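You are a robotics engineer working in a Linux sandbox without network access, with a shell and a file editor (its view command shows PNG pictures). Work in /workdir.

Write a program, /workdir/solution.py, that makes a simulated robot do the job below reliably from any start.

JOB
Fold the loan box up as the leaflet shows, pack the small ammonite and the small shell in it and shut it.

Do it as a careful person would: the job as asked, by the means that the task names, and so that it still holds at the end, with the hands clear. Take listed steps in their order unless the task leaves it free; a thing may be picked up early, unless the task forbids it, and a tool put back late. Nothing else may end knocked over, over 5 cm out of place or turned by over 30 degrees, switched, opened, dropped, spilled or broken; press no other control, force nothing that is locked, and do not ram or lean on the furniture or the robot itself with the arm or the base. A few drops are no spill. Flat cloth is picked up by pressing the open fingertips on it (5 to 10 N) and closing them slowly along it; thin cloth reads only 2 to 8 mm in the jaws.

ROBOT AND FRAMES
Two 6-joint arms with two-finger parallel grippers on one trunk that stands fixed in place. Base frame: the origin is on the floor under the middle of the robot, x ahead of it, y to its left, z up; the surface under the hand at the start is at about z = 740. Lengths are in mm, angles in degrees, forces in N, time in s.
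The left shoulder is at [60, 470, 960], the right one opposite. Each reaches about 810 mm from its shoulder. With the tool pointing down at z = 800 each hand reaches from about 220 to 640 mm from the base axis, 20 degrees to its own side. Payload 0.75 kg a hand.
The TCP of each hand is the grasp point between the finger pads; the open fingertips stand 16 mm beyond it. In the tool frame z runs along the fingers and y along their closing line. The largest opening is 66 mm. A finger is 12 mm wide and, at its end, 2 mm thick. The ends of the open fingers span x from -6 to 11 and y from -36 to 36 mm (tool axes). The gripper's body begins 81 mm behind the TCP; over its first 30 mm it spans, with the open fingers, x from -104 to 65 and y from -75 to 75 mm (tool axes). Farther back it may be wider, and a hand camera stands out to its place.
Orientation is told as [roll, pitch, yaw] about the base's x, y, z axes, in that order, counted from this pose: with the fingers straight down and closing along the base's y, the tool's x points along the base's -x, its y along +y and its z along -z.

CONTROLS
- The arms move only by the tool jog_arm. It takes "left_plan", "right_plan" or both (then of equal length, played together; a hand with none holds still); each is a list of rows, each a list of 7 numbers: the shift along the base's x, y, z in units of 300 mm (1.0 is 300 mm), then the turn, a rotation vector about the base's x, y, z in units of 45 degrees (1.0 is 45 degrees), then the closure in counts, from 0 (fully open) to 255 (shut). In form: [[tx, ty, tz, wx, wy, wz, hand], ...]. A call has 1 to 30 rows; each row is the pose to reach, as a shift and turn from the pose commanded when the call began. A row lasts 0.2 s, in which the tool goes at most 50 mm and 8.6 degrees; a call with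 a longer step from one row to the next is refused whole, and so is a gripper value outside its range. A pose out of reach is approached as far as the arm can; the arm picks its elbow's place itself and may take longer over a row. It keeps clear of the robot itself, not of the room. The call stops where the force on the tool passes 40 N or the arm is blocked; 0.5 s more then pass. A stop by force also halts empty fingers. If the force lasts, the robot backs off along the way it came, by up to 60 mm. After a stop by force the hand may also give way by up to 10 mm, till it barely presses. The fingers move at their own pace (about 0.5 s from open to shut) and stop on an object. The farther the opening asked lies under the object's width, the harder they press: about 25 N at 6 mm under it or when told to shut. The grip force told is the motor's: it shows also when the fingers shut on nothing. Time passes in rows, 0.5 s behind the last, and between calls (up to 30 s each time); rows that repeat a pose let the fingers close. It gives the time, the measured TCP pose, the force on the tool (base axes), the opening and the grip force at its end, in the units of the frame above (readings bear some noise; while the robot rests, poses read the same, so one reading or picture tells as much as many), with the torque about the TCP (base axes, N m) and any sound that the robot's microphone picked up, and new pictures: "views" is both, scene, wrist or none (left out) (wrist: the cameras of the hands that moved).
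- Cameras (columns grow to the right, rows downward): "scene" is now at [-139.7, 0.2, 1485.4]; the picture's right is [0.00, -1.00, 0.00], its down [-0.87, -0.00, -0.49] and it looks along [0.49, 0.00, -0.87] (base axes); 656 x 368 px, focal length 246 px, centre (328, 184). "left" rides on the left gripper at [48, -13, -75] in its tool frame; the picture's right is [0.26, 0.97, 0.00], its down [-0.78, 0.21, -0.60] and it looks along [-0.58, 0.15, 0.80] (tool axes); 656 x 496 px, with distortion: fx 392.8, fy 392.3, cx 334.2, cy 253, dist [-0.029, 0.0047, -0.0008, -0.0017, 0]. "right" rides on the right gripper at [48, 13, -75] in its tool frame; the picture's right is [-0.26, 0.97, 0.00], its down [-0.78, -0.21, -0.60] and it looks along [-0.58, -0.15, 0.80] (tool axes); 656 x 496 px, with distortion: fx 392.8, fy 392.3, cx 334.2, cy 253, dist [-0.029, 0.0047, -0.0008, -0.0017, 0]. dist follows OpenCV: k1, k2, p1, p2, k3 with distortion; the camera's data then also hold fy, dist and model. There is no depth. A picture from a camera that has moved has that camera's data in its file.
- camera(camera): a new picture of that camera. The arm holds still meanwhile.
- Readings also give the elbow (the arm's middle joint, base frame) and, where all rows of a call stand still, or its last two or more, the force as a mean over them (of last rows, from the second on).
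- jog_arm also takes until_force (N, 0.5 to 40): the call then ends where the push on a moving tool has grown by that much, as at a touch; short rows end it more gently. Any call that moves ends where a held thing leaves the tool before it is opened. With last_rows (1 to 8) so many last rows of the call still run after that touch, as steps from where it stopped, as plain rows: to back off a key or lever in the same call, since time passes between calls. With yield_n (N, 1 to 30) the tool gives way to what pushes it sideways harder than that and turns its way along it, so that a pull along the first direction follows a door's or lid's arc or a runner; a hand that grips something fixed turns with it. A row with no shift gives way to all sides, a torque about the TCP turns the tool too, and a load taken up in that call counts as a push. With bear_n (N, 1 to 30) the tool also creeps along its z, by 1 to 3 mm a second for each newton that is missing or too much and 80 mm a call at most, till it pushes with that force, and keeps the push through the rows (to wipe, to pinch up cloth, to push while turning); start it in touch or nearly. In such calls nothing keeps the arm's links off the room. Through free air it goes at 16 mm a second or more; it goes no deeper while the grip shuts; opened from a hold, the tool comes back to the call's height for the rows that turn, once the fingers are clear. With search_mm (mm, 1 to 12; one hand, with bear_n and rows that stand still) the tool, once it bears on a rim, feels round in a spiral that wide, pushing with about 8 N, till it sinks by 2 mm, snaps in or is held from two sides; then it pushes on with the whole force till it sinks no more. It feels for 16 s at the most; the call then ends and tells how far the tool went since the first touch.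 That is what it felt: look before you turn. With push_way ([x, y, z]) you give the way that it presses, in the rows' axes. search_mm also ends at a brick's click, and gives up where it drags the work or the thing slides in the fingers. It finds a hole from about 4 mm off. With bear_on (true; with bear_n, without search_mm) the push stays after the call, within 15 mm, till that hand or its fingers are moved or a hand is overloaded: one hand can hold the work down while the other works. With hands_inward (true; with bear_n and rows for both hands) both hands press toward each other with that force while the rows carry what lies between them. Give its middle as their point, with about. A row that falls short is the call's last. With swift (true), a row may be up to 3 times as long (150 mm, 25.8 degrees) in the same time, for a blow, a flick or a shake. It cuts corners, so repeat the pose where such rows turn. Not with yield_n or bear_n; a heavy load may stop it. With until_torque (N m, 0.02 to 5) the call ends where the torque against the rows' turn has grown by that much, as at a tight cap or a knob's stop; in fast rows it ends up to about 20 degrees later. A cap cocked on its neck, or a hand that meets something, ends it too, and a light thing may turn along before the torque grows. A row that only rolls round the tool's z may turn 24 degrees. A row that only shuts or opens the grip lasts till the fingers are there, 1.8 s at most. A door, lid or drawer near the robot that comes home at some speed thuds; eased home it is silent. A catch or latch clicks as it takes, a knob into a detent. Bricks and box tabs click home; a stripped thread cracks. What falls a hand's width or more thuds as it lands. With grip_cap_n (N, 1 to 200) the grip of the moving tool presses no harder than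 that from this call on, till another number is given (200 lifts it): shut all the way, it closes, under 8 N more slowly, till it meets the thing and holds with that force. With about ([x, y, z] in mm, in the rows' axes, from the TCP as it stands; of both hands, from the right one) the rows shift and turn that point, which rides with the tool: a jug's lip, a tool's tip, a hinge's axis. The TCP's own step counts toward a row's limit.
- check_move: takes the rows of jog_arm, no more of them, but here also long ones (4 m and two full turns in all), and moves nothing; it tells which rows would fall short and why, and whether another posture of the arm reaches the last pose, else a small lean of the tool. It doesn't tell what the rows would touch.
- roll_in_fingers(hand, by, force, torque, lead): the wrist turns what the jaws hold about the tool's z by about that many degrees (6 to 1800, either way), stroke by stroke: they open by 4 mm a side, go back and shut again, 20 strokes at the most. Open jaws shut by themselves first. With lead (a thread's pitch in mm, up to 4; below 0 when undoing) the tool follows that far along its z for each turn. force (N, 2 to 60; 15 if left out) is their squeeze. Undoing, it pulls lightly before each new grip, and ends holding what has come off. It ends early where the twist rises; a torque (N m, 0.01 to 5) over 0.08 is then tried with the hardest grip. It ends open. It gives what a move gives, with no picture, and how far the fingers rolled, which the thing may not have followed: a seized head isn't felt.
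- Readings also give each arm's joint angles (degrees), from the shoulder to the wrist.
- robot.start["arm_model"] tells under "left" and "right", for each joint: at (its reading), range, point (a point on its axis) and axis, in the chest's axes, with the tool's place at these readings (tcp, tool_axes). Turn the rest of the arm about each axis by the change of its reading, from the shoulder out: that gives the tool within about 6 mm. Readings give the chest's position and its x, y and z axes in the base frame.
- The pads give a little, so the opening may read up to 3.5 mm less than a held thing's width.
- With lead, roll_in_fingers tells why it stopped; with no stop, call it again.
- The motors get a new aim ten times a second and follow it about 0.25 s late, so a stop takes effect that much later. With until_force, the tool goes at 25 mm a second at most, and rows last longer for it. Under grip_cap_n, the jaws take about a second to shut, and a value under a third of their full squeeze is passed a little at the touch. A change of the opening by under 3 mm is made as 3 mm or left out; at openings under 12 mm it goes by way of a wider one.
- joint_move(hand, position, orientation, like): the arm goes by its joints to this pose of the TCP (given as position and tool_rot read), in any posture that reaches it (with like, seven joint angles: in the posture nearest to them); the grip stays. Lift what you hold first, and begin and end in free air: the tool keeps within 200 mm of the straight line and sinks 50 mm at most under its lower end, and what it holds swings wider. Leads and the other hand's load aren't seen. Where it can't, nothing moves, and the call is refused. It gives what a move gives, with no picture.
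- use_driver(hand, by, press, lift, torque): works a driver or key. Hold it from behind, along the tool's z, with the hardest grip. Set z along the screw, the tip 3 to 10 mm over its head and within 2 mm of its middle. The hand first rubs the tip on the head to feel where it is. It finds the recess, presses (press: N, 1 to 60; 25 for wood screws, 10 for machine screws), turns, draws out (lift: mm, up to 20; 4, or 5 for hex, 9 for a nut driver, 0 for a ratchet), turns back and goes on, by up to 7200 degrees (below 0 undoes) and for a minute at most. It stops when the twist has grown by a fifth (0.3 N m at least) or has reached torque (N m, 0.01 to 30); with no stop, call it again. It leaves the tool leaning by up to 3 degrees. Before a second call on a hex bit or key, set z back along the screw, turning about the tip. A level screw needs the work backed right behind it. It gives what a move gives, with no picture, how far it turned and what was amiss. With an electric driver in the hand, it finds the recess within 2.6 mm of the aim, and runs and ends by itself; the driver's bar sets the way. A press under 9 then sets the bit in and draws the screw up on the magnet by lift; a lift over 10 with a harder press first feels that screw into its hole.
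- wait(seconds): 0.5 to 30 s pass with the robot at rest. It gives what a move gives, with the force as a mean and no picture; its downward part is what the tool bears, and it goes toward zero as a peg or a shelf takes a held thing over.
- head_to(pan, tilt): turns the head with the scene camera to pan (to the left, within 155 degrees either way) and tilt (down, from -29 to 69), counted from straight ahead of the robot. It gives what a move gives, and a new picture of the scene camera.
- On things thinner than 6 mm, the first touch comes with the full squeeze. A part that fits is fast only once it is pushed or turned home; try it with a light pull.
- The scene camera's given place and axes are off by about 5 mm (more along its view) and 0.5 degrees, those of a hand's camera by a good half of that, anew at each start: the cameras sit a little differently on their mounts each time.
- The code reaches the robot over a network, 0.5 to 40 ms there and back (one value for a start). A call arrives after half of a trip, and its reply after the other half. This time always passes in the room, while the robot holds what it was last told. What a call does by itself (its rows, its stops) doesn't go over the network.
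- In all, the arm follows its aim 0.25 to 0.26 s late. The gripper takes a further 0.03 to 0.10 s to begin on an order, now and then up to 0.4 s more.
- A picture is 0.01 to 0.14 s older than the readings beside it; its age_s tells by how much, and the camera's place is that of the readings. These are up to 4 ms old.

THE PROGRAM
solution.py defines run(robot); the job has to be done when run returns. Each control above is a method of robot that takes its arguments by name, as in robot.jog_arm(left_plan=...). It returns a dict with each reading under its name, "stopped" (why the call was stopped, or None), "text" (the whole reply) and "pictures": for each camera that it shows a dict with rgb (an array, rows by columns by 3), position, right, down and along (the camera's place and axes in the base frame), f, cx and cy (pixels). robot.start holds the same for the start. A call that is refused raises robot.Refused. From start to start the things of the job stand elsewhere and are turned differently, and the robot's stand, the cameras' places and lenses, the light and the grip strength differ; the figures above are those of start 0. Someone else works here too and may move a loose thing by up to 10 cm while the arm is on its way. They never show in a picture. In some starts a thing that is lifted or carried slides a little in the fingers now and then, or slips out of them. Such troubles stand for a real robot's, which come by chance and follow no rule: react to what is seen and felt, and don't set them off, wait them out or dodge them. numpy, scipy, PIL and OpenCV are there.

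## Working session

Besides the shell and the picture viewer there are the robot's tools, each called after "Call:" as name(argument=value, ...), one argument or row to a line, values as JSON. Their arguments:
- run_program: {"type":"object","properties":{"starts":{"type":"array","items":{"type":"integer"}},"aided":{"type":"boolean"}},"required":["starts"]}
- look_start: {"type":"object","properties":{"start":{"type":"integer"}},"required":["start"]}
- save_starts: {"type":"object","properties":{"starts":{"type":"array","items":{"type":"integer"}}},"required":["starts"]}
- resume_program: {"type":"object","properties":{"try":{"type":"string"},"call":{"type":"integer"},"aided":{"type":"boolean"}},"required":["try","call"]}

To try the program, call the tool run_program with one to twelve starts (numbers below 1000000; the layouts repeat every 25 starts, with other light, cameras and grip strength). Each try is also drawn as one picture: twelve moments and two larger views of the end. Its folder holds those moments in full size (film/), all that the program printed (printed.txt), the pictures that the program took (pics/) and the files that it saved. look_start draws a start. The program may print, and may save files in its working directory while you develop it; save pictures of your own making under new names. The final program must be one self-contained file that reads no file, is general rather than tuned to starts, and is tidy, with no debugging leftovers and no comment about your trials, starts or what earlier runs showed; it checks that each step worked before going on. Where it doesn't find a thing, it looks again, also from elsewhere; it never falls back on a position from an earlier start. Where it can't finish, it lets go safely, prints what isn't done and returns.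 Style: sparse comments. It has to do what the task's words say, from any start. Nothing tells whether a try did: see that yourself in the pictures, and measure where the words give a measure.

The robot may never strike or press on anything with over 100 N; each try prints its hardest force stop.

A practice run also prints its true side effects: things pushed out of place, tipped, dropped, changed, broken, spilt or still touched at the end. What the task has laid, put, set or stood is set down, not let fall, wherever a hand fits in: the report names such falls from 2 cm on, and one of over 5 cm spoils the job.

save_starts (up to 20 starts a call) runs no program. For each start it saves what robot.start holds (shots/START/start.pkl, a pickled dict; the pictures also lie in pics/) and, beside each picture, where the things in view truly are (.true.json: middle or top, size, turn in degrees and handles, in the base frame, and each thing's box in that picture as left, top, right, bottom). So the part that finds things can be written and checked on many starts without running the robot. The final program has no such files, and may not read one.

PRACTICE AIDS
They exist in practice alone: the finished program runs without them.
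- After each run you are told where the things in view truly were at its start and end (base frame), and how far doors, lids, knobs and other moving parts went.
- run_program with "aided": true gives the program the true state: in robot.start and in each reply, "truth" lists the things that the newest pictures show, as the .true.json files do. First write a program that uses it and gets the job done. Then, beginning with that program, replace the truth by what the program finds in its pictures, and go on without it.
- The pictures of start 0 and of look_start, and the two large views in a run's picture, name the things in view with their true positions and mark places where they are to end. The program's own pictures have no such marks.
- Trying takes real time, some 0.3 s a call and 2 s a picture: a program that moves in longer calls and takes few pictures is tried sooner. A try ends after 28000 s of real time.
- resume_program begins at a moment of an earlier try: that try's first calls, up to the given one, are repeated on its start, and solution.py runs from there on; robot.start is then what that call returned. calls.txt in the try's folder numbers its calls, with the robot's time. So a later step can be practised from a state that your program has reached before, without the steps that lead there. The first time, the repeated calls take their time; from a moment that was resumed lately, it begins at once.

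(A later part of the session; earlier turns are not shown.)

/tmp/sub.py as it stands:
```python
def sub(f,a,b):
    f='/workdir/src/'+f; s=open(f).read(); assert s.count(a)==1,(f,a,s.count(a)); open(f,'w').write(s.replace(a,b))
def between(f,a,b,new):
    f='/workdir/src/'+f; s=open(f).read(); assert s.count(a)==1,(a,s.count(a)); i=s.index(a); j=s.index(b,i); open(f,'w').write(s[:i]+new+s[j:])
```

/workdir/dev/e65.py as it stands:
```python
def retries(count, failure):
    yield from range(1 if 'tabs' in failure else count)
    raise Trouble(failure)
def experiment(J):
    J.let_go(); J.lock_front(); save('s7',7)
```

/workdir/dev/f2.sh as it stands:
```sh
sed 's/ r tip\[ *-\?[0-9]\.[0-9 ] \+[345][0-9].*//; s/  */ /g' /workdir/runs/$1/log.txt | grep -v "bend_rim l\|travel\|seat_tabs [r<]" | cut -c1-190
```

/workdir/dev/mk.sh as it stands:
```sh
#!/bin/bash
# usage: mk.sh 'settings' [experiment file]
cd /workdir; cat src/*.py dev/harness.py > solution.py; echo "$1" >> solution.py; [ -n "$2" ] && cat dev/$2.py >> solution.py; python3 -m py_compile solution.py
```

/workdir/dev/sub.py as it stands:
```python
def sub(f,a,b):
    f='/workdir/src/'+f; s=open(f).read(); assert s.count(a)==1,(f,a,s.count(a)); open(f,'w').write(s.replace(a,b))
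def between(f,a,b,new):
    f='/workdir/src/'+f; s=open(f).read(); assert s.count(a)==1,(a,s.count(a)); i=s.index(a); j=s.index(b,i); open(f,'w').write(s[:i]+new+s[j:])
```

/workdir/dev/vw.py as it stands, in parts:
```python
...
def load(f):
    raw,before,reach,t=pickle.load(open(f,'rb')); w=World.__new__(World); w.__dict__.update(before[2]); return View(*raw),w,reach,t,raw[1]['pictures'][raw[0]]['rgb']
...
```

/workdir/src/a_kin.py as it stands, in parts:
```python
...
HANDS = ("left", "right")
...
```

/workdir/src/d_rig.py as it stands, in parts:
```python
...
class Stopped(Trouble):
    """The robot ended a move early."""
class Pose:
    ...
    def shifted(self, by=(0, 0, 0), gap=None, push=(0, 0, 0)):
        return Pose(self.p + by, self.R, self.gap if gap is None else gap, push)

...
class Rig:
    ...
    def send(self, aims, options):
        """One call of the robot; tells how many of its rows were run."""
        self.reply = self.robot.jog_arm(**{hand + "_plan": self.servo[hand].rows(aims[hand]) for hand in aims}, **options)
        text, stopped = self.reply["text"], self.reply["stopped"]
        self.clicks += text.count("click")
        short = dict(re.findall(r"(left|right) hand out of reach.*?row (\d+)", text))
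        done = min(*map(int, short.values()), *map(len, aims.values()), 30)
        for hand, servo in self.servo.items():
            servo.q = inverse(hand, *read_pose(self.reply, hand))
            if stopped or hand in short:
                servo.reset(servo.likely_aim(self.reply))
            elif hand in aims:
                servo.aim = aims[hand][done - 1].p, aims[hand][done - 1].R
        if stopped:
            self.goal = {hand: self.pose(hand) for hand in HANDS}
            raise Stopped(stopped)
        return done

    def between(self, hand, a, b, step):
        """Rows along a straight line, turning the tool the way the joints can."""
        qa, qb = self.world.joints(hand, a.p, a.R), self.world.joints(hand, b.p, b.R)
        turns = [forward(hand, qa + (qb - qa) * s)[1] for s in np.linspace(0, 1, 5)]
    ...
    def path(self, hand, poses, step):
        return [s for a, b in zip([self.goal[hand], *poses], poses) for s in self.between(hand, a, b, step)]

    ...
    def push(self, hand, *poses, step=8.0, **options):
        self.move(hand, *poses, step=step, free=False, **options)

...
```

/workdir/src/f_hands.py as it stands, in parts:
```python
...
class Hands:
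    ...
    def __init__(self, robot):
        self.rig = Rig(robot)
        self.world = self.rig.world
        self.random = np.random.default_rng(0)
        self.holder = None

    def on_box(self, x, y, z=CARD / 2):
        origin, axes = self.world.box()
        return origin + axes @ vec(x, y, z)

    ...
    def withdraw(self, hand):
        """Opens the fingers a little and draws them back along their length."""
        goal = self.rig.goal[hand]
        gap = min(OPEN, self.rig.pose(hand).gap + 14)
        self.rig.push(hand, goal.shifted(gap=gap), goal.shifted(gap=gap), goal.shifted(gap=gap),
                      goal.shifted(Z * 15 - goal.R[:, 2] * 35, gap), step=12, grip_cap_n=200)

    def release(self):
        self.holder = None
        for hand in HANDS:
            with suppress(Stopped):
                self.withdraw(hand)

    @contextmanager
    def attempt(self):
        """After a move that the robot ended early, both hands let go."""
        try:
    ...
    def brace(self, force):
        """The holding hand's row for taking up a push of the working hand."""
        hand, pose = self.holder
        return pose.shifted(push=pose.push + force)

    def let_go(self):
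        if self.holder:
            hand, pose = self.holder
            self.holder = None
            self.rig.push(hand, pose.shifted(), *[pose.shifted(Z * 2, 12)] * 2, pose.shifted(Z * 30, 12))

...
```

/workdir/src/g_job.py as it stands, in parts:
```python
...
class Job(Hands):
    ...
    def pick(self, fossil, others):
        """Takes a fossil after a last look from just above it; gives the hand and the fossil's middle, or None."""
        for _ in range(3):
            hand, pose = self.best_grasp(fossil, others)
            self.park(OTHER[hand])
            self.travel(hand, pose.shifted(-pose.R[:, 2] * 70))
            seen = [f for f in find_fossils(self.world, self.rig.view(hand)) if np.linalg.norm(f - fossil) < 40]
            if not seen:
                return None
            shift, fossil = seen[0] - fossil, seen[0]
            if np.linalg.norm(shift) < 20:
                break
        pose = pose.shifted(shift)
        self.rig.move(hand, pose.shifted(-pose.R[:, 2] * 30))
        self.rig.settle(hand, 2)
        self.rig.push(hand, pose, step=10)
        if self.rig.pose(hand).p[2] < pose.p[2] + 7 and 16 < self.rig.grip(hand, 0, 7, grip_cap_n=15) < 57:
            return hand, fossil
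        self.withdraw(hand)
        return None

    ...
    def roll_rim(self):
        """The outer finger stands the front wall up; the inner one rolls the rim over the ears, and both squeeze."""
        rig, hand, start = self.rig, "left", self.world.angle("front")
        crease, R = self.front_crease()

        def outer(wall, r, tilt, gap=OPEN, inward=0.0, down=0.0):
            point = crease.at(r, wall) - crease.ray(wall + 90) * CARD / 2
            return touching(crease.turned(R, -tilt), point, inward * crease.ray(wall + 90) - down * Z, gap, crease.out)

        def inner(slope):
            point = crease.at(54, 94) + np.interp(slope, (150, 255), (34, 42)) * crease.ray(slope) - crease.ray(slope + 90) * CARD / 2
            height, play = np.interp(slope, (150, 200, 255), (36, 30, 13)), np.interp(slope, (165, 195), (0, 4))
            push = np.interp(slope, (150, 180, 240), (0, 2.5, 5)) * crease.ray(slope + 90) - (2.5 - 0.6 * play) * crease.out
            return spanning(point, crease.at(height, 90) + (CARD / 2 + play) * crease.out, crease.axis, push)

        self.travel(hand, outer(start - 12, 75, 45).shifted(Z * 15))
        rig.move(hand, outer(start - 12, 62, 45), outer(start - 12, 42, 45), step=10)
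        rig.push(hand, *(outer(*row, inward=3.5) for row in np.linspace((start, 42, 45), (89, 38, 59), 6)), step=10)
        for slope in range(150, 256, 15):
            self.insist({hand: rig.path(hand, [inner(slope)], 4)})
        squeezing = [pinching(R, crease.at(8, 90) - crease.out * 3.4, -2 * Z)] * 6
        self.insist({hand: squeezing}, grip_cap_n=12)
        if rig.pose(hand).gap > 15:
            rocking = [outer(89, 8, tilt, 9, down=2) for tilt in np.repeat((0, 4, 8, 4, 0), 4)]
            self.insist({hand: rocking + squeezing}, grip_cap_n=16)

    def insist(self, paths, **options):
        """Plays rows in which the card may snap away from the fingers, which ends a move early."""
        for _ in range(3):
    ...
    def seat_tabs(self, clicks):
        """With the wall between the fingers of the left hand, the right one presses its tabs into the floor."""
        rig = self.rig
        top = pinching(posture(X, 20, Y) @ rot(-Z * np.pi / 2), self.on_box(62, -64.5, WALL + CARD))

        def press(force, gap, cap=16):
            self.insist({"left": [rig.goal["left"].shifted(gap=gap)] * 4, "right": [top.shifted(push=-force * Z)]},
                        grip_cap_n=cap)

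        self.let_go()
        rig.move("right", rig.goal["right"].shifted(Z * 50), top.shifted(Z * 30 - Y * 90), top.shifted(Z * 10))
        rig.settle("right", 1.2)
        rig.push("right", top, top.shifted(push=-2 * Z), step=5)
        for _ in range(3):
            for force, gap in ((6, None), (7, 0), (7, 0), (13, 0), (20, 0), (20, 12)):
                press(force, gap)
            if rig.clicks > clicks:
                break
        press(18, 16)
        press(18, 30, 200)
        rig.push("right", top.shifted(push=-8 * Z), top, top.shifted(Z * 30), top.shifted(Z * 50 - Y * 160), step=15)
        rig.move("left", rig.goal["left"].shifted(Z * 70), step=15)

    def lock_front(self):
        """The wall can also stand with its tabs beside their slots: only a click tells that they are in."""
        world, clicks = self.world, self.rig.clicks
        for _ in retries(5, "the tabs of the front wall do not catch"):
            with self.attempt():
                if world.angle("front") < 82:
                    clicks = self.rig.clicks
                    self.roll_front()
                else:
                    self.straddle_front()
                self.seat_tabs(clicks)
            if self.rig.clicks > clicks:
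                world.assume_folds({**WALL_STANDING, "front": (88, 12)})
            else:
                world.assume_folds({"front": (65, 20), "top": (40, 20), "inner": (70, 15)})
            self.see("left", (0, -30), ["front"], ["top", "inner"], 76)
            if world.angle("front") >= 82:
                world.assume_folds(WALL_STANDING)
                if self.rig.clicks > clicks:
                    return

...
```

```bash
cd /workdir; dev/f2.sh 067_start23 | cut -c1-150; dev/f2.sh 068_start43 | cut -c1-150
```

```text
 286 let_go box=(351,-2,-180) 
 see293 l 30 ok 205 206 0 box[2.9 6.6] 0.3 FBE=92~3(87)
 299 bend_rim front=0 top=12 inner=98 l tip[ -45.5 -124.1 4. ] e[-0.7 -1.4 -1.9] F[-0.8 -3.6 9. ] g1.9/0 G30
 300 bend_rim inner=100 
 301 bend_rim front=27 top=8 inner=61 l tip[ -45.5 -118.7 29.3] e[-0.6 -1.7 -1.5] F[-2.9 3. -0.4] g1.9/0 G30
 302 bend_rim front=21 inner=57 l tip[ -45.4 -118.2 30. ] e[-0.4 -1.4 -0.8] F[-2.5 3. -1.2] g29.8/30 G0
 see305 l 30 ok 236 236 0 box[2.8 7. ] 0.4 front=20~1(21) top=9~5(7) inner=55~4(57) FBE=92~3(87)
 307 roll_rim FFE=95 
 308 roll_rim front=87 NFE=89 FFE=89 
 309 insist front=91 top=6 NFE=91 FFE=91 l tip[-47.6 -53. 55.2] e[-2.5 0.6 1.1] F[ 0.1 -1.8 -1.4] g48.9/50 G1
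 310 insist top=8 inner=67 l tip[-48.4 -50.9 50.6] e[-3.3 0.2 1.2] F[ 2.5 -6. 4. ] g48.9/49 G0
 311 insist top=11 inner=82 l tip[-46.9 -49.8 43.3] e[-1.8 1. -0.6] F[ 1.9 -2.9 2.9] g48.7/49 G0
 312 insist inner=90 l tip[-47.1 -51.2 39.4] e[-2. 0.4 1.3] F[ 2.5 -1.6 3.9] g48.9/48 G0
 313 insist top=14 inner=98 l tip[-47.9 -50.7 35.6] e[-2.7 2.1 4.3] F[ 1.9 -2.4 7.4] g46.0/44 G0
 314 insist front=89 inner=105 FS=82 l tip[-47.8 -51.3 32.6] e[-2.7 3.9 8.1] F[ 2.8 -0.9 11.4] g39.5/39 G6
 315 insist top=17 inner=110 l tip[-48.2 -53.1 31. ] e[-2.9 5.7 12.6] F[ 3.9 -1.4 14. ] g34.2/31 G26
 316 insist top=20 inner=113 NS=84 FS=84 l tip[-48.2 -55.8 30.3] e[-2.8 7.6 17. ] F[ 4.1 -0.3 19. ] g29.4/22 G24
 317 insist top=34 inner=115 NS=86 FS=86 <90.5 34.2 115.0 tab 29.7,11.1 G9.6> l tip[-49.8 -58. 22.6] e[-4.5 7.4 14.6] F[ 2.3 -4.9 17.6] g24.6/0 G10
 318 insist top=60 inner=120 NS=88 FS=88 <90.5 59.5 120.0 tab 6.2,2.0 G15.0> l tip[-49.9 -66.1 13.9] e[-4.7 -0.4 5.9] F[ 2.9 -4.7 8.7] g8.4/0 G15
 319 let_go <90.5 59.8 119.6 tab 6.3,2.0 G14.9> 
 323 insist <90.5 60.6 118.9 tab 6.3,1.9 G14.6> l tip[-49.9 -65.8 13.9] e[-4.7 -0.1 5.9] F[ 4.2 -6.3 6.9] g8.4/0 G15 r tip[ 62.1 -66.5 53.3] e[ 0.2 -1
 324 insist <90.5 60.7 118.8 tab 6.3,1.9 G14.5> l tip[-49.9 -65.8 13.9] e[-4.7 -0.1 5.9] F[ 3.2 -5.9 6.2] g8.4/0 G14 r tip[ 62.3 -66.4 53.3] e[ 0.3 -1
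 325 insist <90.5 60.7 118.8 tab 6.3,1.9 G14.4> l tip[-49.9 -65.8 13.9] e[-4.7 -0.1 5.9] F[ 4. -4.9 5.7] g8.4/0 G14 r tip[ 62.3 -66.4 53.3] e[ 0.3 -1.
 326 insist inner=118 <90.5 61.0 118.5 tab 6.3,1.9 G14.5> l tip[-49.9 -65.7 13.8] e[-4.7 -0. 5.8] F[ 2.9 -4.5 6.3] g8.4/0 G14 r tip[ 62.2 -66.2 53.4] 
 327 insist top=64 inner=116 <90.4 63.9 115.8 tab 6.3,1.6 G14.9> l tip[-49.9 -65.7 13.5] e[-4.7 -0. 5.5] F[ 2.5 -4.7 5.5] g8.4/0 G15 r tip[ 62.1 -65.9
 328 insist top=70 inner=108 <90.0 70.2 107.6 tab 8.2,1.0 G0.3> l tip[-49.7 -66.2 13.5] e[-4.5 -0.5 5.5] F[-0.5 0.2 -0.1] g12.6/12 G0 r tip[ 62.2 -65.
 329 insist inner=106 <89.7 70.2 106.2 tab 9.5,1.1 G0.1> l tip[-49.6 -66.2 13.5] e[-4.4 -0.5 5.5] F[ 0.4 -0. -0.5] g12.6/12 G0 r tip[ 62.5 -66.7 52.4]
 330 insist inner=110 <90.0 69.9 110.2 tab 6.2,1.0 G18.5> l tip[-49.7 -66.4 13.5] e[-4.5 -0.7 5.5] F[ 0.7 -1.9 0.5] g8.4/0 G18 r tip[ 62.6 -66.2 52.5]
 331 insist <90.0 69.9 110.2 tab 6.2,1.0 G18.9> l tip[-49.7 -66.4 13.5] e[-4.5 -0.7 5.5] F[ 0.2 -1. -0.5] g8.4/0 G19 r tip[ 62.6 -66.2 52.5] e[ 0.6 -1
 332 insist <90.0 69.9 110.1 tab 6.3,1.0 G19.0> l tip[-49.7 -66.4 13.5] e[-4.5 -0.7 5.5] F[-0.9 -1.3 -0.1] g8.4/0 G19 r tip[ 62.5 -66.1 52.5] e[ 0.5 -
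 333 insist <90.0 70.5 109.6 tab 6.2,0.9 G19.6> l tip[-49.7 -66.4 13.5] e[-4.5 -0.7 5.5] F[-0. -1.6 -0.3] g8.4/0 G20 r tip[ 62.3 -65.8 52.6] e[ 0.3 -1
 [334] heard: click, click
 334 insist top=84 inner=95 <89.5 84.4 94.8 tab 7.4,-0.6 G0.1> l tip[-49.4 -66.1 13.5] e[-4.2 -0.4 5.5] F[ 0.1 -0.9 0.5] g12.4/12 G0 r tip[ 62.4 -65.8
 335 insist <89.5 84.8 94.8 tab 7.0,-0.6 G0.1> l tip[-50.3 -65.1 13.4] e[-5.1 0.6 5.4] F[-0.5 1.6 -0.5] g16.4/16 G0 r tip[ 62.4 -65.8 51. ] e[ 0.3 -1.
 336 insist <89.5 85.0 94.8 tab 6.9,-0.7 G0.0> l tip[-49.8 -65.9 13.4] e[-4.6 -0.3 5.4] F[ 1.4 -0.5 -0.6] g30.4/30 G0 r tip[ 62.4 -65.8 50.9] e[ 0.2 -
 see340 l 30 ok 313 313 1 box[2.4 7. ] -0.3 front=91~9(89) top=90~1(85) inner=90~1(94) FBE=93~3(87)
 see342 l 30 ok 224 225 1 box[2.2 7.2] -0.4 front=89~1(89) top=90~1(85) inner=90~1(94) FBE=93~3(87)
== s7 call 342 t=736
 see283 l 30 ok 222 225 1 box[-3.3 3.2] -0.1 inner=11~2(8) FBE=91~3(86)
 288 bend_rim front=0 top=14 inner=97 l tip[ -46.8 -123.7 3.5] e[-1.9 -0.9 -2.4] F[ 0.1 -4.6 7.4] g1.8/0 G32
 290 bend_rim front=30 top=8 inner=58 l tip[ -46.4 -117.3 30.5] e[-1.3 -0.4 -0.3] F[-5.1 3.7 0.1] g1.8/0 G33
 291 bend_rim front=22 inner=56 l tip[ -44.9 -116.8 30.6] e[ 0.2 0.1 -0.2] F[-4.1 2.8 -1.3] g29.8/30 G0
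 see294 l 30 ok 290 304 0 box[-3.1 2.6] 0.1 front=21~1(22) top=10~4(8) inner=55~4(56) FBE=91~3(86)
 296 roll_rim FFE=94 
 297 roll_rim front=85 FFE=88 
 298 insist front=89 l tip[-46.6 -54.1 55.1] e[-1.5 -0.5 0.9] F[-0.8 -1.5 -1. ] g49.9/50 G0
 299 insist front=91 inner=66 NFE=91 FFE=91 l tip[-46.6 -50.4 51. ] e[-1.5 0.6 1.6] F[ 0.8 -2.9 -0. ] g49.9/49 G0
 300 insist front=89 top=12 inner=82 NFE=89 FFE=89 l tip[-45.1 -51.3 42.5] e[-0. -0.5 -1.4] F[ 2.4 -2. 1.5] g49.9/49 G0
 301 insist inner=91 NFE=91 FFE=91 l tip[-45.4 -51.8 37.7] e[-0.3 -0.2 -0.5] F[ 2.9 -2. 4.2] g50.1/48 G1
 302 insist front=91 top=15 inner=100 FS=82 l tip[-45.6 -51.9 33.5] e[-0.6 0.9 2.1] F[ 1.4 -2.1 6.7] g44.7/44 G1
 303 insist front=89 top=17 inner=106 l tip[-45.7 -51.9 31.5] e[-0.5 3.3 6.9] F[ 3.5 -0.2 10.7] g37.9/39 G5
 304 insist top=21 inner=111 NS=84 FS=84 l tip[-45.8 -54. 28.6] e[-0.6 4.9 10.2] F[ 3.4 0.4 12.8] g32.9/31 G10
 305 insist top=26 inner=114 l tip[-45.9 -57.2 27.5] e[-0.7 6.4 14.2] F[ 2.6 -0.2 18.8] g26.2/22 G28
 306 insist top=42 inner=116 NS=86 FS=86 <89.7 41.8 116.4 tab 23.1,7.4 G9.6> l tip[-47.7 -60.1 18.5] e[-2.5 5.5 10.6] F[ 1.5 -4. 14.1] g20.8/0 G10
 307 insist top=60 inner=120 NS=88 FS=88 <90.5 59.5 119.9 tab 6.3,2.0 G15.1> l tip[-47.5 -65.9 9.7] e[-2.5 -0.2 1.7] F[ 1.6 -4.1 5.3] g8.4/0 G15
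 308 let_go <90.5 59.7 119.7 tab 6.3,2.0 G15.2> 
 312 insist <90.5 60.3 119.1 tab 6.4,2.0 G15.4> l tip[-47.5 -65.5 9.7] e[-2.4 0.2 1.8] F[ 0.5 -1.9 2.3] g8.4/0 G15 r tip[ 62. -63.6 52.8] e[0.1 0.8 0.
 313 insist <90.5 60.5 119.0 tab 6.3,1.9 G15.3> l tip[-47.5 -65.4 9.6] e[-2.4 0.3 1.7] F[ 0.7 -2.1 2.9] g8.4/0 G15 r tip[ 62. -63.8 52.7] e[0.1 0.7 0.
 314 insist <90.5 60.5 118.9 tab 6.4,1.9 G15.6> l tip[-47.5 -65.4 9.6] e[-2.4 0.3 1.7] F[ 1.1 -2. 3.5] g8.4/0 G16 r tip[ 62. -63.6 52.7] e[0.1 0.8 0.6
 315 insist <90.5 60.8 118.7 tab 6.3,1.9 G15.6> l tip[-47.4 -65.2 9.7] e[-2.3 0.6 1.8] F[ 0.1 -1.1 1.5] g8.4/0 G16 r tip[ 62.1 -63.8 52.5] e[0.1 0.7 0
 316 insist inner=118 <90.5 61.2 118.4 tab 6.2,1.9 G15.5> l tip[-47.4 -65.1 9.7] e[-2.3 0.7 1.8] F[ 0.8 -2.1 2. ] g8.4/0 G16 r tip[ 62.3 -63.7 52.3] e
 317 insist top=70 inner=106 <90.1 70.0 106.3 tab 9.6,1.1 G6.6> l tip[-46.5 -64.2 9.3] e[-1.4 1.5 1.3] F[ 1.6 -2. 1.7] g11.2/12 G7 r tip[ 62.4 -63.4 5
 318 insist <90.0 69.4 106.4 tab 10.0,1.2 G0.7> l tip[-44.9 -63.8 8. ] e[ 0.1 1.9 -0. ] F[ 1.9 -2.2 1.2] g13.2/12 G1 r tip[ 62.2 -63.3 51.8] e[ 0.2 1.
 319 insist inner=110 <90.0 70.0 110.1 tab 6.2,1.0 G15.4> l tip[-45.2 -64. 8. ] e[-0.1 1.7 -0. ] F[ 0.7 -1.1 -0.6] g8.5/0 G15 r tip[ 62.1 -63.5 51.8] 
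 320 insist <90.0 70.0 110.1 tab 6.2,1.0 G15.4> l tip[-45.2 -64.1 8. ] e[-0.2 1.6 -0. ] F[ 0.2 -0.8 0.1] g8.5/0 G15 r tip[ 62.1 -63.6 51.8] e[ 0.1 0.8
 321 insist <90.0 70.0 110.0 tab 6.3,1.0 G15.6> l tip[-45.2 -64.1 8. ] e[-0.2 1.6 -0. ] F[ 0.5 -0.8 -0.1] g8.5/0 G16 r tip[ 62.1 -63.5 51.6] e[ 0.1 0.
 322 insist <89.9 70.9 109.2 tab 6.2,0.9 G15.1> l tip[-45.3 -64. 8. ] e[-0.3 1.7 -0. ] F[ 0.2 -0.8 0.7] g8.5/0 G15 r tip[ 62.2 -63.6 51.4] e[ 0.1 0.8 
 [323] heard: click, click
 323 insist top=83 inner=96 <89.8 82.8 96.3 tab 7.4,-0.4 G0.0> l tip[-45.8 -63.7 8. ] e[-0.7 2. 0. ] F[ 0.4 -0.3 0.2] g11.5/12 G0 r tip[ 62.2 -63.1 50
 324 insist <89.8 83.0 96.3 tab 7.3,-0.5 G0.0> l tip[-45.3 -63.5 8.1] e[-0.2 2.2 0.1] F[ 0.9 -1. 0.1] g15.4/16 G0 r tip[ 62.2 -63.1 50. ] e[ 0. 1.4 -2
 325 insist <89.8 83.1 96.3 tab 7.2,-0.5 G0.1> l tip[-45.9 -63.1 8. ] e[-0.9 2.5 0. ] F[-0.1 -0.4 0.2] g29.5/30 G0 r tip[ 62.2 -63.1 50. ] e[ 0. 1.4 -
 see329 l 30 ok 306 305 2 box[-4.6 3.3] -0.2 front=92~9(90) top=90~1(83) inner=90~1(96) FBE=92~2(86)
 see331 l 30 ok 230 230 2 box[-3.3 3.3] 0.0 front=89~1(90) top=90~1(83) inner=90~1(96) FBE=92~3(86)
== s7 call 331 t=716
```

```bash
cd /workdir; python3 - <<'E'
exec(open('/workdir/dev/sub.py').read())
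sub('f_hands.py','''        self.holder = None
        for hand in HANDS:
            with suppress(Stopped):
                self.withdraw(hand)
''','''        for hand in HANDS:
            if not self.holder or hand != self.holder[0]:
                with suppress(Stopped):
                    self.withdraw(hand)
        with suppress(Stopped):
            self.let_go()
''')
sub('f_hands.py','''            hand, pose = self.holder
            self.holder = None
            self.rig.push(''','''            hand, self.holder = self.holder[0], None
            pose = self.rig.goal[hand]
            self.rig.push(''')
sub('g_job.py','''            self.insist({hand: rocking + squeezing}, grip_cap_n=16)
''','''            self.insist({hand: rocking + squeezing}, grip_cap_n=16)
        if not 6 < rig.pose(hand).gap < 15:
            raise Stopped("the rim is not folded down")
''')
sub('g_job.py','''        for _ in range(3):
            for force, gap in ((6, None)''','''        for _ in range(5):
            for force, gap in ((6, None)''')
sub('g_job.py','''top, top.shifted(Z * 30), top.shifted(Z * 50 - Y * 160), step=15)''','''top, top.shifted(Z * 14), top.shifted(Z * 50 - Y * 160), step=15)''')
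E
grep -n "class Stopped" -A2 src/d_rig.py; dev/mk.sh "$(cat dev/T); FROM='0[56][279]_start*/s6'" e65
```

```text
10:class Stopped(Trouble):
11-    """The robot ended a move early."""
12-
```

Call:
resume_program(
  try="062_start65",
  call=286,
  aided=true,
)

```text
start 65: the program ran to its end; ended at 679 s after 38 calls; force stops 2, the hardest at 40 N; side effects: none; picture: runs/069_start65/film.png
truly, at the start (base frame, mm): loan box middle [369.0, -97.0, 741.0], turned -144.0 degrees; small ammonite middle [306.0, 183.0, 751.0], turned -149.0 degrees; loan box inside top [370.0, -98.0, 743.0], turned -144.0 degrees; small shell middle [500.0, 206.0, 751.0], turned 143.0 degrees; loan box right front ear middle [227.0, -83.0, 741.0], turned to -0.0 degrees (shut 90.0, open 0.0); loan box front wall middle [313.0, -21.0, 741.0], turned to -0.0 degrees (shut 90.0, open 0.0); loan box wall top middle [296.0, 1.0, 741.0], turned to -0.0 degrees (shut 90.0, open 0.0); loan box right side middle [283.0, -160.0, 741.0], turned to -0.0 degrees (shut 90.0, open 0.0); loan box left front ear middle [398.0, 43.0, 741.0], turned to -0.0 degrees (shut 90.0, open 0.0); loan box inner wall middle [280.0, 23.0, 741.0], turned to 0.0 degrees (shut 90.0, open 0.0); loan box right back ear middle [339.0, -235.0, 741.0], turned to 0.0 degrees (shut 90.0, open 0.0); loan box back wall middle [425.0, -172.0, 741.0], turned to -0.0 degrees (shut 90.0, open 0.0); loan box left side middle [454.0, -34.0, 741.0], turned to -0.0 degrees (shut 90.0, open 0.0); loan box left back ear middle [509.0, -109.0, 741.0], turned to 0.0 degrees (shut 90.0, open 0.0); loan box right lid wing middle [402.0, -302.0, 741.0], turned to 0.0 degrees (shut 90.0, open 0.0);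 loan box lid middle [477.0, -243.0, 741.0], turned to -0.0 degrees (shut 90.0, open 0.0)
truly, at the end (base frame, mm): loan box middle [374.0, -2.0, 742.0], turned -180.0 degrees; small ammonite middle [406.0, 269.0, 751.0], turned -148.0 degrees; loan box inside top [374.0, -4.0, 743.0], turned -180.0 degrees; small shell middle [304.0, 272.0, 751.0], turned 144.0 degrees; loan box left back ear middle [432.0, -71.0, 770.0], turned to 83.2 degrees (shut 90.0, open 0.0); loan box back wall middle [374.0, -96.0, 742.0], turned to 0.0 degrees (shut 90.0, open 0.0); loan box right back ear middle [315.0, -71.0, 770.0], turned to 83.7 degrees (shut 90.0, open 0.0); loan box left side middle [459.0, -2.0, 766.0], turned to 80.6 degrees (shut 90.0, open 0.0); loan box right side middle [288.0, -2.0, 766.0], turned to 80.6 degrees (shut 90.0, open 0.0); loan box lid middle [374.0, -184.0, 742.0], turned to -0.0 degrees (shut 90.0, open 0.0); loan box left front ear middle [430.0, 65.0, 770.0], turned to 87.4 degrees (shut 90.0, open 0.0); loan box right front ear middle [317.0, 65.0, 770.0], turned to 87.5 degrees (shut 90.0, open 0.0); loan box front wall middle [373.0, 82.0, 761.0], turned to 53.9 degrees (shut 90.0, open 0.0); loan box inner wall middle [373.0, 89.0, 809.0], turned to 59.1 degrees (shut 90.0, open 0.0); loan box wall top middle [373.0, 98.0, 784.0], turned to 3.5 degrees (shut 90.0, open 0.0); loan box left lid wing middle [470.0, -187.0, 742.0], turned to 0.1 degrees (shut 90.0, open 0.0)
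truly, parts that move: loan box right front ear turns from 90 (shut) to 0 (open) degrees: -0 at the start, -13.8 to 149.7 on the way, 87.5 at the end; loan box front wall turns from 90 (shut) to 0 (open) degrees: -0 at the start, -4.5 to 94.9 on the way, 53.9 at the end; loan box wall top turns from 90 (shut) to 0 (open) degrees: -0 at the start, -0.1 to 15.4 on the way, 3.5 at the end; loan box right side turns from 90 (shut) to 0 (open) degrees: -0 at the start, -0 to 141.2 on the way, 80.6 at the end; loan box left front ear turns from 90 (shut) to 0 (open) degrees: -0 at the start, -6.7 to 149.7 on the way, 87.4 at the end; loan box inner wall turns from 90 (shut) to 0 (open) degrees: 0 at the start, 0 to 102.7 on the way, 59.1 at the end; loan box right back ear turns from 90 (shut) to 0 (open) degrees: 0 at the start, -13.8 to 149.4 on the way, 83.7 at the end; loan box back wall turns from 90 (shut) to 0 (open) degrees: -0 at the start, -2.5 to 0.2 on the way, 0 at the end
== end call 324 t=679
```

```bash
cd /workdir; dev/f2.sh 069_start65 | cut -c1-150
```

```text
 see295 l 30 ok 225 230 1 box[2.6 5. ] -0.3 NBE=88~3(84) FBE=89~2(83)
 301 bend_rim front=0 top=9 inner=101 l tip[ -45.2 -123.9 3.6] e[-0.5 -1.2 -2.2] F[ 2.7 -5.4 9.4] g2.1/0 G20
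 302 bend_rim inner=103 
 303 bend_rim front=29 top=5 inner=62 l tip[ -45.1 -117.7 29.7] e[-0.1 -0.8 -1. ] F[-2.3 3.2 -0.8] g2.0/0 G20
 304 bend_rim front=21 inner=59 l tip[ -44.8 -116.4 30.6] e[ 0.1 0.4 -0.1] F[-3.6 3.3 -1.2] g30.0/30 G0
 see307 l 30 ok 239 244 1 box[3.2 5.2] -0.2 front=20~1(21) top=9~4(4) inner=54~4(59) NBE=88~3(84) FBE=89~2(83)
 309 roll_rim FFE=96 
 310 roll_rim front=86 top=3 NFE=89 FFE=91 
 311 insist front=90 inner=56 NFE=96 FFE=98 l tip[-46.8 -52.8 57.2] e[-1.7 0.6 3. ] F[ 0.1 -2.5 -1.3] g49.8/50 G0
 312 insist front=92 inner=64 NS=73 NFE=101 FS=72 FFE=103 l tip[-46.4 -49.7 53.2] e[-1.2 1.2 3.7] F[ 0.2 -2.5 3.2] g49.7/49 G0
 313 insist front=94 top=8 NFE=105 FFE=108 l tip[-47.1 -48. 51.9] e[-2. 2.6 7.8] F[ 5.6 -6.1 10. ] g49.5/49 G0
 314 insist top=11 inner=67 NS=76 NFE=108 FS=75 FFE=110 l tip[-47.3 -48.1 52.4] e[-2. 3.3 14.3] F[ 6.8 -7.8 14.9] g49.1/48 G0
 315 insist inner=69 NFE=110 FFE=112 l tip[-47.9 -46. 52.9] e[-2.7 6.5 21.4] F[ 11.1 -11.2 22.5] g45.2/44 G0
 316 insist inner=73 FS=77 l tip[-48. -44.5 53.1] e[-2.6 10.3 28.5] F[ 8.9 -8. 25.3] g41.3/39 G4
 317 insist top=9 inner=78 NS=78 l tip[-48.2 -44.2 52.9] e[-2.7 14.2 34.5] F[10.9 -7.6 27.6] g40.0/31 G18
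 318 insist top=7 inner=81 l tip[-48.2 -44.7 52.5] e[-2.5 18.3 39.2] F[ 8.1 -1.9 28.7] g39.9/22 G18
 319 insist top=10 FS=79 l tip[-48.2 -44.8 51.7] e[-2.5 19.8 43.8] F[10.8 -9.6 31.1] g40.0/0 G13
 [320] stopped in row 16 (left hand): the force on the tool passed its limit at 40 N (the readings are from after the stop); the commanded pose is now
 320 insist front=92 inner=86 NS=81 NFE=98 FS=81 FFE=98 l tip[-49.9 -50.7 50.4] e[-4.4 12.9 42.4] F[-0.4 -1.8 0.9] g34.1/0 G2
 321 withdraw front=54 top=4 inner=59 NFE=88 FFE=87 box=(374,-2,-180) 
 see324 l 30 ok 240 226 23 box[2.3 4.2] -0.1 front=52~0(54) top=41~18(4) inner=71~13(59) NBE=88~3(84) FBE=90~2(83)
FAILED Trouble('the tabs of the front wall do not catch')
== end call 324 t=679
```

```bash
cd /workdir; python3 - <<'E'
import pickle,glob
for d in sorted(glob.glob('runs/0[56][1279]_start*')):
    o=[]
    for s in ('s4','s5','s6'):
        try: t=pickle.load(open(f'{d}/{s}.pkl','rb'))[3]
        except Exception: continue
        st=pickle.load(open(f'{d}/{s}.pkl','rb'))[0]
        x=st[2]['world'][2]['x']
        import numpy as np
        o.append(s+' '+' '.join(f"{t['loan box '+n]['now']:.0f}" for n in ('right side','left side','right front ear','left front ear'))+f' est {np.degrees(x[48+6]):.0f} {np.degrees(x[48+10]):.0f}')
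    if o: print(d[5:],' | '.join(o))
E
```

```text
051_start0 s4 80 80 -1 -1 est 80 80 | s5 81 81 88 87 est 81 80 | s6 81 79 88 87 est 81 79
051_start4 s4 82 80 -1 -1 est 81 80 | s5 82 81 87 86 est 82 80 | s6 81 79 87 86 est 80 79
051_start5 s4 82 80 -4 -1 est 82 80 | s5 83 80 87 86 est 83 80 | s6 83 80 87 86 est 82 80
051_start6 s4 82 79 -1 -1 est 81 79 | s5 82 80 88 86 est 82 79 | s6 82 79 88 86 est 81 79
051_start7 s4 82 80 -4 -1 est 82 80 | s5 83 80 88 85 est 82 80 | s6 83 80 88 85 est 82 80
052_start10 s4 82 79 -1 -1 est 81 79 | s5 82 80 88 86 est 82 80 | s6 82 80 88 86 est 82 80
052_start11 s4 80 81 -1 -0 est 80 82 | s5 81 82 88 86 est 81 82 | s6 81 82 88 86 est 80 82
052_start12 s4 82 80 -4 -1 est 82 80 | s5 83 80 87 87 est 83 80 | s6 82 80 87 87 est 82 80
052_start13 s4 82 79 -3 -1 est 82 79 | s5 83 79 87 87 est 82 79 | s6 82 79 87 87 est 81 79
052_start14 s4 82 81 -1 -1 est 82 82 | s5 83 82 87 86 est 82 82 | s6 83 82 87 86 est 82 81
052_start2 s4 81 80 -1 -1 est 81 80 | s5 82 81 87 86 est 81 80 | s6 82 80 87 86 est 81 80
052_start8 s4 81 80 -1 -1 est 81 81 | s5 82 81 87 87 est 81 81 | s6 81 81 87 87 est 81 81
057_start14 s4 81 81 -1 -1 est 81 82 | s5 82 82 87 86 est 82 82 | s6 82 82 87 86 est 81 81
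057_start15 s4 82 79 -3 -1 est 82 80 | s5 83 80 88 87 est 83 80 | s6 83 80 88 87 est 83 80
057_start16 s4 83 79 -5 -1 est 82 79 | s5 83 80 87 86 est 83 80 | s6 83 80 87 86 est 83 80
057_start17 s4 82 80 -4 -1 est 82 80 | s5 83 80 87 87 est 82 80 | s6 83 80 87 87 est 82 80
057_start18 s4 81 79 -1 -1 est 81 80 | s5 82 80 87 86 est 82 80 | s6 82 80 87 86 est 81 80
057_start19 s4 82 79 -1 -1 est 81 80 | s5 82 80 87 86 est 82 79 | s6 82 80 87 86 est 81 79
057_start9 s4 82 79 -5 -1 est 82 80 | s5 83 80 87 87 est 83 80 | s6 83 80 87 87 est 83 80
059_start20 s4 82 79 -4 -1 est 82 79 | s5 83 80 87 86 est 83 80 | s6 83 79 87 86 est 82 79
059_start21 s4 81 80 -0 -1 est 81 80 | s5 82 80 88 87 est 82 80 | s6 81 80 88 87 est 81 80
059_start22 s4 82 79 -1 -1 est 82 80 | s5 83 80 88 86 est 82 80 | s6 82 80 88 86 est 82 80
059_start23 s4 82 79 -1 -1 est 81 80 | s5 83 80 87 87 est 83 80 | s6 82 80 87 87 est 82 80
059_start24 s4 83 80 -8 -1 est 82 80 | s5 84 80 88 87 est 83 80 | s6 84 79 88 87 est 83 79
059_start39 s4 82 81 -1 -1 est 82 82 | s5 83 82 87 86 est 82 81 | s6 83 81 87 86 est 82 81
059_start40 s4 81 80 -1 -1 est 81 80 | s5 82 80 87 87 est 82 80 | s6 82 80 87 87 est 82 80
059_start41 s4 83 80 -6 -1 est 82 80 | s5 84 80 87 87 est 83 80 | s6 84 78 87 86 est 83 78
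059_start42 s4 83 79 -6 -1 est 82 80 | s5 83 80 87 86 est 83 79 | s6 83 80 87 86 est 82 79
059_start43 s4 82 79 -0 -1 est 81 80 | s5 82 80 88 87 est 82 80 | s6 82 80 88 87 est 82 80
059_start44 s4 82 79 -3 -1 est 82 79 | s5 83 80 88 86 est 82 79 | s6 83 79 88 86 est 82 79
061_start28 s4 83 79 -5 -1 est 82 79
061_start3 s4 83 79 -8 -1 est 84 79
061_start39 s4 82 81 -1 -0 est 81 82 | s5 82 82 88 86 est 82 82 | s6 82 81 88 86 est 82 81
061_start43 s4 81 79 -0 -1 est 80 79 | s5 81 80 88 87 est 81 80 | s6 81 79 88 87 est 81 79
061_start50 s4 82 80 -5 -1 est 82 80 | s5 83 81 87 86 est 83 81 | s6 83 80 87 86 est 83 80
062_start28 s4 82 79 -1 -1 est 82 79
062_start3 s4 82 79 -1 -1 est 82 79
062_start53 s4 82 79 -0 -1 est 82 79
062_start61 s4 82 80 -1 -0 est 81 81 | s5 82 81 87 86 est 82 81 | s6 82 81 87 86 est 82 80
062_start65 s4 82 80 -1 -1 est 81 80 | s5 82 80 88 87 est 82 80 | s6 71 69 87 87 est 71 70
062_start66 s4 83 79 -6 -1 est 82 80 | s5 83 80 87 85 est 83 80 | s6 83 75 87 85 est 82 75
```

```bash
cd /workdir; python3 - <<'E'
exec(open('/workdir/dev/sub.py').read())
sub('d_rig.py','''        if stopped:
            self.goal = {hand: self.pose(hand) for hand in HANDS}
            raise Stopped(stopped)
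        return done
''','''        if stopped:
            self.halt(stopped)
        return done

    def halt(self, reason):
        self.goal = {hand: self.pose(hand) for hand in HANDS}
        raise Stopped(reason)
''')
sub('d_rig.py','"""The robot ended a move early."""','"""A move did not get to its end."""')
sub('g_job.py','''            self.insist({hand: rig.path(hand, [inner(slope)], 4)})
''','''            self.insist({hand: rig.path(hand, [inner(slope)], 4)})
        if rig.pose(hand).p[2] > rig.goal[hand].p[2] + 32:
            rig.halt("the rim rests on the ears")
''')
sub('g_job.py','raise Stopped("the rim is not folded down")','rig.halt("the rim is not folded down")')
sub('g_job.py','{"front": (65, 20), "top": (40, 20), "inner": (70, 15)}','{"front": (65, 20), "top": (22, 20), "inner": (66, 12)}')
E
sed -i 's/1 if .tabs. in failure else count/count/' dev/e65.py; dev/mk.sh "$(cat dev/T); FROM='0[56][279]_start*/s6'" e65
```

```text
(no output)
```

Call:
resume_program(
  try="062_start65",
  call=286,
  aided=true,
)

```text
start 65: the program ran to its end; ended at 749 s after 82 calls; force stops 0; side effects: none; picture: runs/070_start65/film.png
truly, at the start (base frame, mm): loan box middle [369.0, -97.0, 741.0], turned -144.0 degrees; small ammonite middle [306.0, 183.0, 751.0], turned -149.0 degrees; loan box inside top [370.0, -98.0, 743.0], turned -144.0 degrees; small shell middle [500.0, 206.0, 751.0], turned 143.0 degrees; loan box right front ear middle [227.0, -83.0, 741.0], turned to -0.0 degrees (shut 90.0, open 0.0); loan box front wall middle [313.0, -21.0, 741.0], turned to -0.0 degrees (shut 90.0, open 0.0); loan box wall top middle [296.0, 1.0, 741.0], turned to -0.0 degrees (shut 90.0, open 0.0); loan box right side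 middle [283.0, -160.0, 741.0], turned to -0.0 degrees (shut 90.0, open 0.0); loan box left front ear middle [398.0, 43.0, 741.0], turned to -0.0 degrees (shut 90.0, open 0.0); loan box inner wall middle [280.0, 23.0, 741.0], turned to 0.0 degrees (shut 90.0, open 0.0); loan box right back ear middle [339.0, -235.0, 741.0], turned to 0.0 degrees (shut 90.0, open 0.0); loan box back wall middle [425.0, -172.0, 741.0], turned to -0.0 degrees (shut 90.0, open 0.0); loan box left side middle [454.0, -34.0, 741.0], turned to -0.0 degrees (shut 90.0, open 0.0); loan box left back ear middle [509.0, -109.0, 741.0], turned to 0.0 degrees (shut 90.0, open 0.0); loan box right lid wing middle [402.0, -302.0, 741.0], turned to 0.0 degrees (shut 90.0, open 0.0); loan box lid middle [477.0, -243.0, 741.0], turned to -0.0 degrees (shut 90.0, open 0.0)
truly, at the end (base frame, mm): loan box middle [374.0, -3.0, 742.0], turned -180.0 degrees; small ammonite middle [406.0, 269.0, 751.0], turned -148.0 degrees; loan box inside top [374.0, -5.0, 743.0], turned -180.0 degrees; small shell middle [304.0, 272.0, 751.0], turned 144.0 degrees; loan box right back ear middle [320.0, -72.0, 766.0], turned to 83.6 degrees (shut 90.0, open 0.0); loan box right side middle [292.0, -3.0, 766.0], turned to 89.1 degrees (shut 90.0, open 0.0); loan box back wall middle [374.0, -97.0, 742.0], turned to 0.0 degrees (shut 90.0, open 0.0); loan box right lid wing middle [279.0, -189.0, 742.0], turned to 0.1 degrees (shut 90.0, open 0.0); loan box left back ear middle [429.0, -72.0, 766.0], turned to 83.2 degrees (shut 90.0, open 0.0); loan box lid middle [375.0, -185.0, 742.0], turned to -0.0 degrees (shut 90.0, open 0.0); loan box wall top middle [374.0, 63.0, 791.0], turned to 85.4 degrees (shut 90.0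, open 0.0); loan box inner wall middle [374.0, 59.0, 767.0], turned to 93.7 degrees (shut 90.0, open 0.0); loan box left front ear middle [427.0, 63.0, 766.0], turned to 89.6 degrees (shut 90.0, open 0.0); loan box front wall middle [374.0, 66.0, 766.0], turned to 89.4 degrees (shut 90.0, open 0.0); loan box left side middle [456.0, -3.0, 766.0], turned to 89.1 degrees (shut 90.0, open 0.0); loan box lid flap middle [375.0, -269.0, 742.0], turned to 0.0 degrees (shut 90.0, open 0.0)
truly, parts that move: loan box right front ear turns from 90 (shut) to 0 (open) degrees: -0 at the start, -0 to 110 on the way, 89.6 at the end; loan box front wall turns from 90 (shut) to 0 (open) degrees: -0 at the start, -0 to 94.8 on the way, 89.4 at the end; loan box wall top turns from 90 (shut) to 0 (open) degrees: -0 at the start, -0 to 86.8 on the way, 85.4 at the end; loan box right side turns from 90 (shut) to 0 (open) degrees: -0 at the start, -0 to 89.1 on the way, 89.1 at the end; loan box left front ear turns from 90 (shut) to 0 (open) degrees: -0 at the start, -0 to 111.9 on the way, 89.6 at the end; loan box inner wall turns from 90 (shut) to 0 (open) degrees: 0 at the start, 0 to 121.2 on the way, 93.7 at the end; loan box right back ear turns from 90 (shut) to 0 (open) degrees: 0 at the start, 0 to 83.7 on the way, 83.6 at the end; loan box back wall turns from 90 (shut) to 0 (open) degrees: -0 at the start, -0 to 0.1 on the way, 0 at the end
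== s7 call 368 t=749
```

```bash
cd /workdir; dev/f2.sh 070_start65 | cut -c1-130 | tail -n +14
```

```text
 316 insist top=8 inner=80 l tip[-48.7 -44.8 52.3] e[-3.1 13.5 33.9] F[ 9.7 -4.6 25.3] g40.4/31 G18
 317 insist top=6 inner=83 l tip[-48.7 -45.3 52. ] e[-3. 17.5 38.8] F[ 5. 1.2 28.4] g40.0/22 G18
 318 withdraw front=54 top=3 inner=59 NFE=88 FFE=87 
 see321 l 30 ok 225 225 18 box[2.2 4.5] -0.4 front=52~0(54) top=24~15(3) inner=65~11(59) NBE=88~3(84) FBE=90~2(83)
 see329 l 30 ok 191 205 0 box[2.7 4.8] -0.5 top=24~2(3) inner=65~2(59) NBE=88~3(84) FBE=90~3(83)
 332 roll_rim front=91 NFE=91 FFE=91 
 333 insist l tip[-45.5 -53.6 56. ] e[-0.4 -0.1 1.8] F[ 0.8 -3.3 -1.5] g49.5/50 G1
 334 insist top=5 inner=68 NFE=97 FFE=97 l tip[-47.1 -50.4 51.5] e[-2.1 0.7 2.1] F[ 3.1 -5.2 2.5] g49.8/49 G1
 335 insist top=7 inner=83 NFE=91 FFE=91 l tip[-45.4 -49.8 44.2] e[-0.4 0.9 0.2] F[ 1.2 -2.8 2.6] g49.4/49 G0
 336 insist inner=91 l tip[-45.5 -51.5 40.7] e[-0.5 0. 2.6] F[ 2.7 -2.3 5.1] g49.4/48 G1
 337 insist top=11 inner=97 NS=80 FS=80 l tip[-45.8 -50.4 37.8] e[-0.8 2.3 6.3] F[ 3.3 -1.2 8.8] g43.9/44 G1
 338 insist inner=102 box=(374,0,-179) l tip[-45.8 -50.6 35.6] e[-0.6 4.5 11. ] F[ 4.3 -2.2 12.2] g40.6/39 G5
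 339 insist top=14 inner=107 NS=82 FS=82 l tip[-46. -51.9 33.3] e[-0.8 6.8 14.9] F[ 5.3 -1.8 16.9] g38.0/31 G13
 340 insist inner=111 l tip[-46.3 -53.6 31.6] e[-0.9 9.8 18.3] F[ 2. 4.2 17.8] g34.8/22 G18
 341 insist top=24 inner=114 NS=85 FS=85 l tip[-46.2 -55.6 24.9] e[-0.9 9.7 17. ] F[ 2.8 -3.6 15.3] g30.4/0 G11
 342 insist top=58 inner=121 NS=88 FS=88 <90.6 57.9 121.2 tab 6.5,2.2 G17.6> l tip[-46.5 -66. 17.2] e[-1.3 -0.3 9.2] F[ 6.4 -9.7 1
 343 let_go top=60 <90.5 59.5 119.9 tab 6.3,2.0 G17.2> 
 344 seat_tabs box=(375,-2,-179) <90.5 59.9 119.5 tab 6.3,2.0 G17.7> r tip[ 65.5 -66.5 64.5] e[ 3.4 -1.9 2.5] F[1.5 5. 0.6] g0.0/0
 348 seat_tabs inner=119 <90.5 60.1 119.4 tab 6.3,2.0 G17.5> r tip[ 61.9 -64.5 52.9] e[-0.1 0. 0.9] F[ 0.9 -0. 6.4] g0.0/0 G15
 349 insist <90.5 60.4 119.1 tab 6.3,2.0 G17.4> l tip[-47.2 -65. 17.1] e[-2. 0.7 9.1] F[ 4.9 -7.2 9. ] g8.3/0 G17 r tip[ 61.8 -64.
 350 insist <90.5 60.6 118.9 tab 6.3,1.9 G17.4> l tip[-47.3 -65. 17. ] e[-2.1 0.7 9. ] F[ 5.7 -6.9 9.2] g8.3/0 G17 r tip[ 61.8 -64
 351 insist <90.5 60.7 118.8 tab 6.3,1.9 G17.2> l tip[-47.3 -65. 17. ] e[-2.1 0.7 9. ] F[ 5.5 -7.1 8.4] g8.3/0 G17 r tip[ 61.8 -64
 352 insist <90.5 61.0 118.5 tab 6.3,1.9 G18.2> l tip[-47.3 -64.9 17. ] e[-2.1 0.8 9. ] F[ 4.3 -5.5 9.4] g8.3/0 G18 r tip[ 62. -64
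 353 insist top=64 inner=116 <90.3 63.6 116.1 tab 6.3,1.6 G17.6> l tip[-47.3 -65. 16.7] e[-2.1 0.7 8.7] F[ 3.8 -6.1 8.7] g8.5/0 G1
 354 insist front=89 top=73 inner=100 <89.4 72.6 100.0 tab 12.9,1.3 G5.3> l tip[-46.7 -63.6 13.2] e[-1.6 2. 5.2] F[ 1.2 -3.6 3.1] 
 355 insist <89.8 72.1 100.5 tab 12.9,1.2 G5.3> l tip[-46.7 -63.5 13.2] e[-1.6 2.1 5.2] F[ 0.4 -2. 4.9] g13.7/12 G5 r tip[ 62. -64
 356 insist top=70 inner=110 <90.0 70.4 109.7 tab 6.2,0.9 G14.8> l tip[-46.6 -64.4 13.1] e[-1.5 1.2 5.1] F[ 1.6 -2.1 2.2] g8.6/0 G
 357 insist <90.0 70.4 109.7 tab 6.2,0.9 G14.5> l tip[-46.6 -64.3 13.1] e[-1.5 1.3 5.1] F[ 1.3 -2.2 3.4] g8.6/0 G14 r tip[ 62. -64
 358 insist <90.0 70.5 109.6 tab 6.2,0.9 G14.8> l tip[-46.6 -64.2 13.1] e[-1.5 1.4 5.1] F[ 1.2 -2.2 4. ] g8.6/0 G15 r tip[ 62.1 -6
 359 insist <90.4 71.1 109.0 tab 6.3,0.8 G15.0> l tip[-46.8 -63.7 13.3] e[-1.7 1.9 5.3] F[ 1.3 -2.2 3.4] g8.6/0 G15 r tip[ 62.2 -6
 [360] heard: click, click
 360 insist top=86 inner=94 <90.5 85.8 93.8 tab 7.0,-0.9 G0.1> l tip[-46.3 -63.1 11.7] e[-1.2 2.4 3.7] F[ 1.5 -1.6 0.5] g11.6/12 G
 361 insist <90.3 86.8 93.8 tab 6.2,-1.0 G0.1> l tip[-45.6 -63.7 9.7] e[-0.6 1.8 1.7] F[ 1.3 -0.7 0.9] g15.6/16 G0 r tip[ 62.1 -63
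 362 insist <90.3 86.8 93.7 tab 6.2,-1.0 G0.1> l tip[-46. -63.3 9.7] e[-1. 2.3 1.8] F[ 1. -0.6 0.5] g29.6/30 G0 r tip[ 62.1 -63.2 
 see366 l 30 ok 320 318 1 box[2.4 5.4] -0.1 front=93~9(89) top=90~1(85) inner=90~1(94) NBE=88~3(84) FBE=91~3(83)
 see368 l 30 ok 191 233 1 box[2.9 4.7] -0.1 front=89~1(89) top=90~1(85) inner=90~1(94) NBE=88~2(84) FBE=91~3(83)
== s7 call 368 t=749
```

```bash
cd /workdir; cp -r src old/src_070; dev/mk.sh "$(cat dev/T)"
```

```text
(no output)
```

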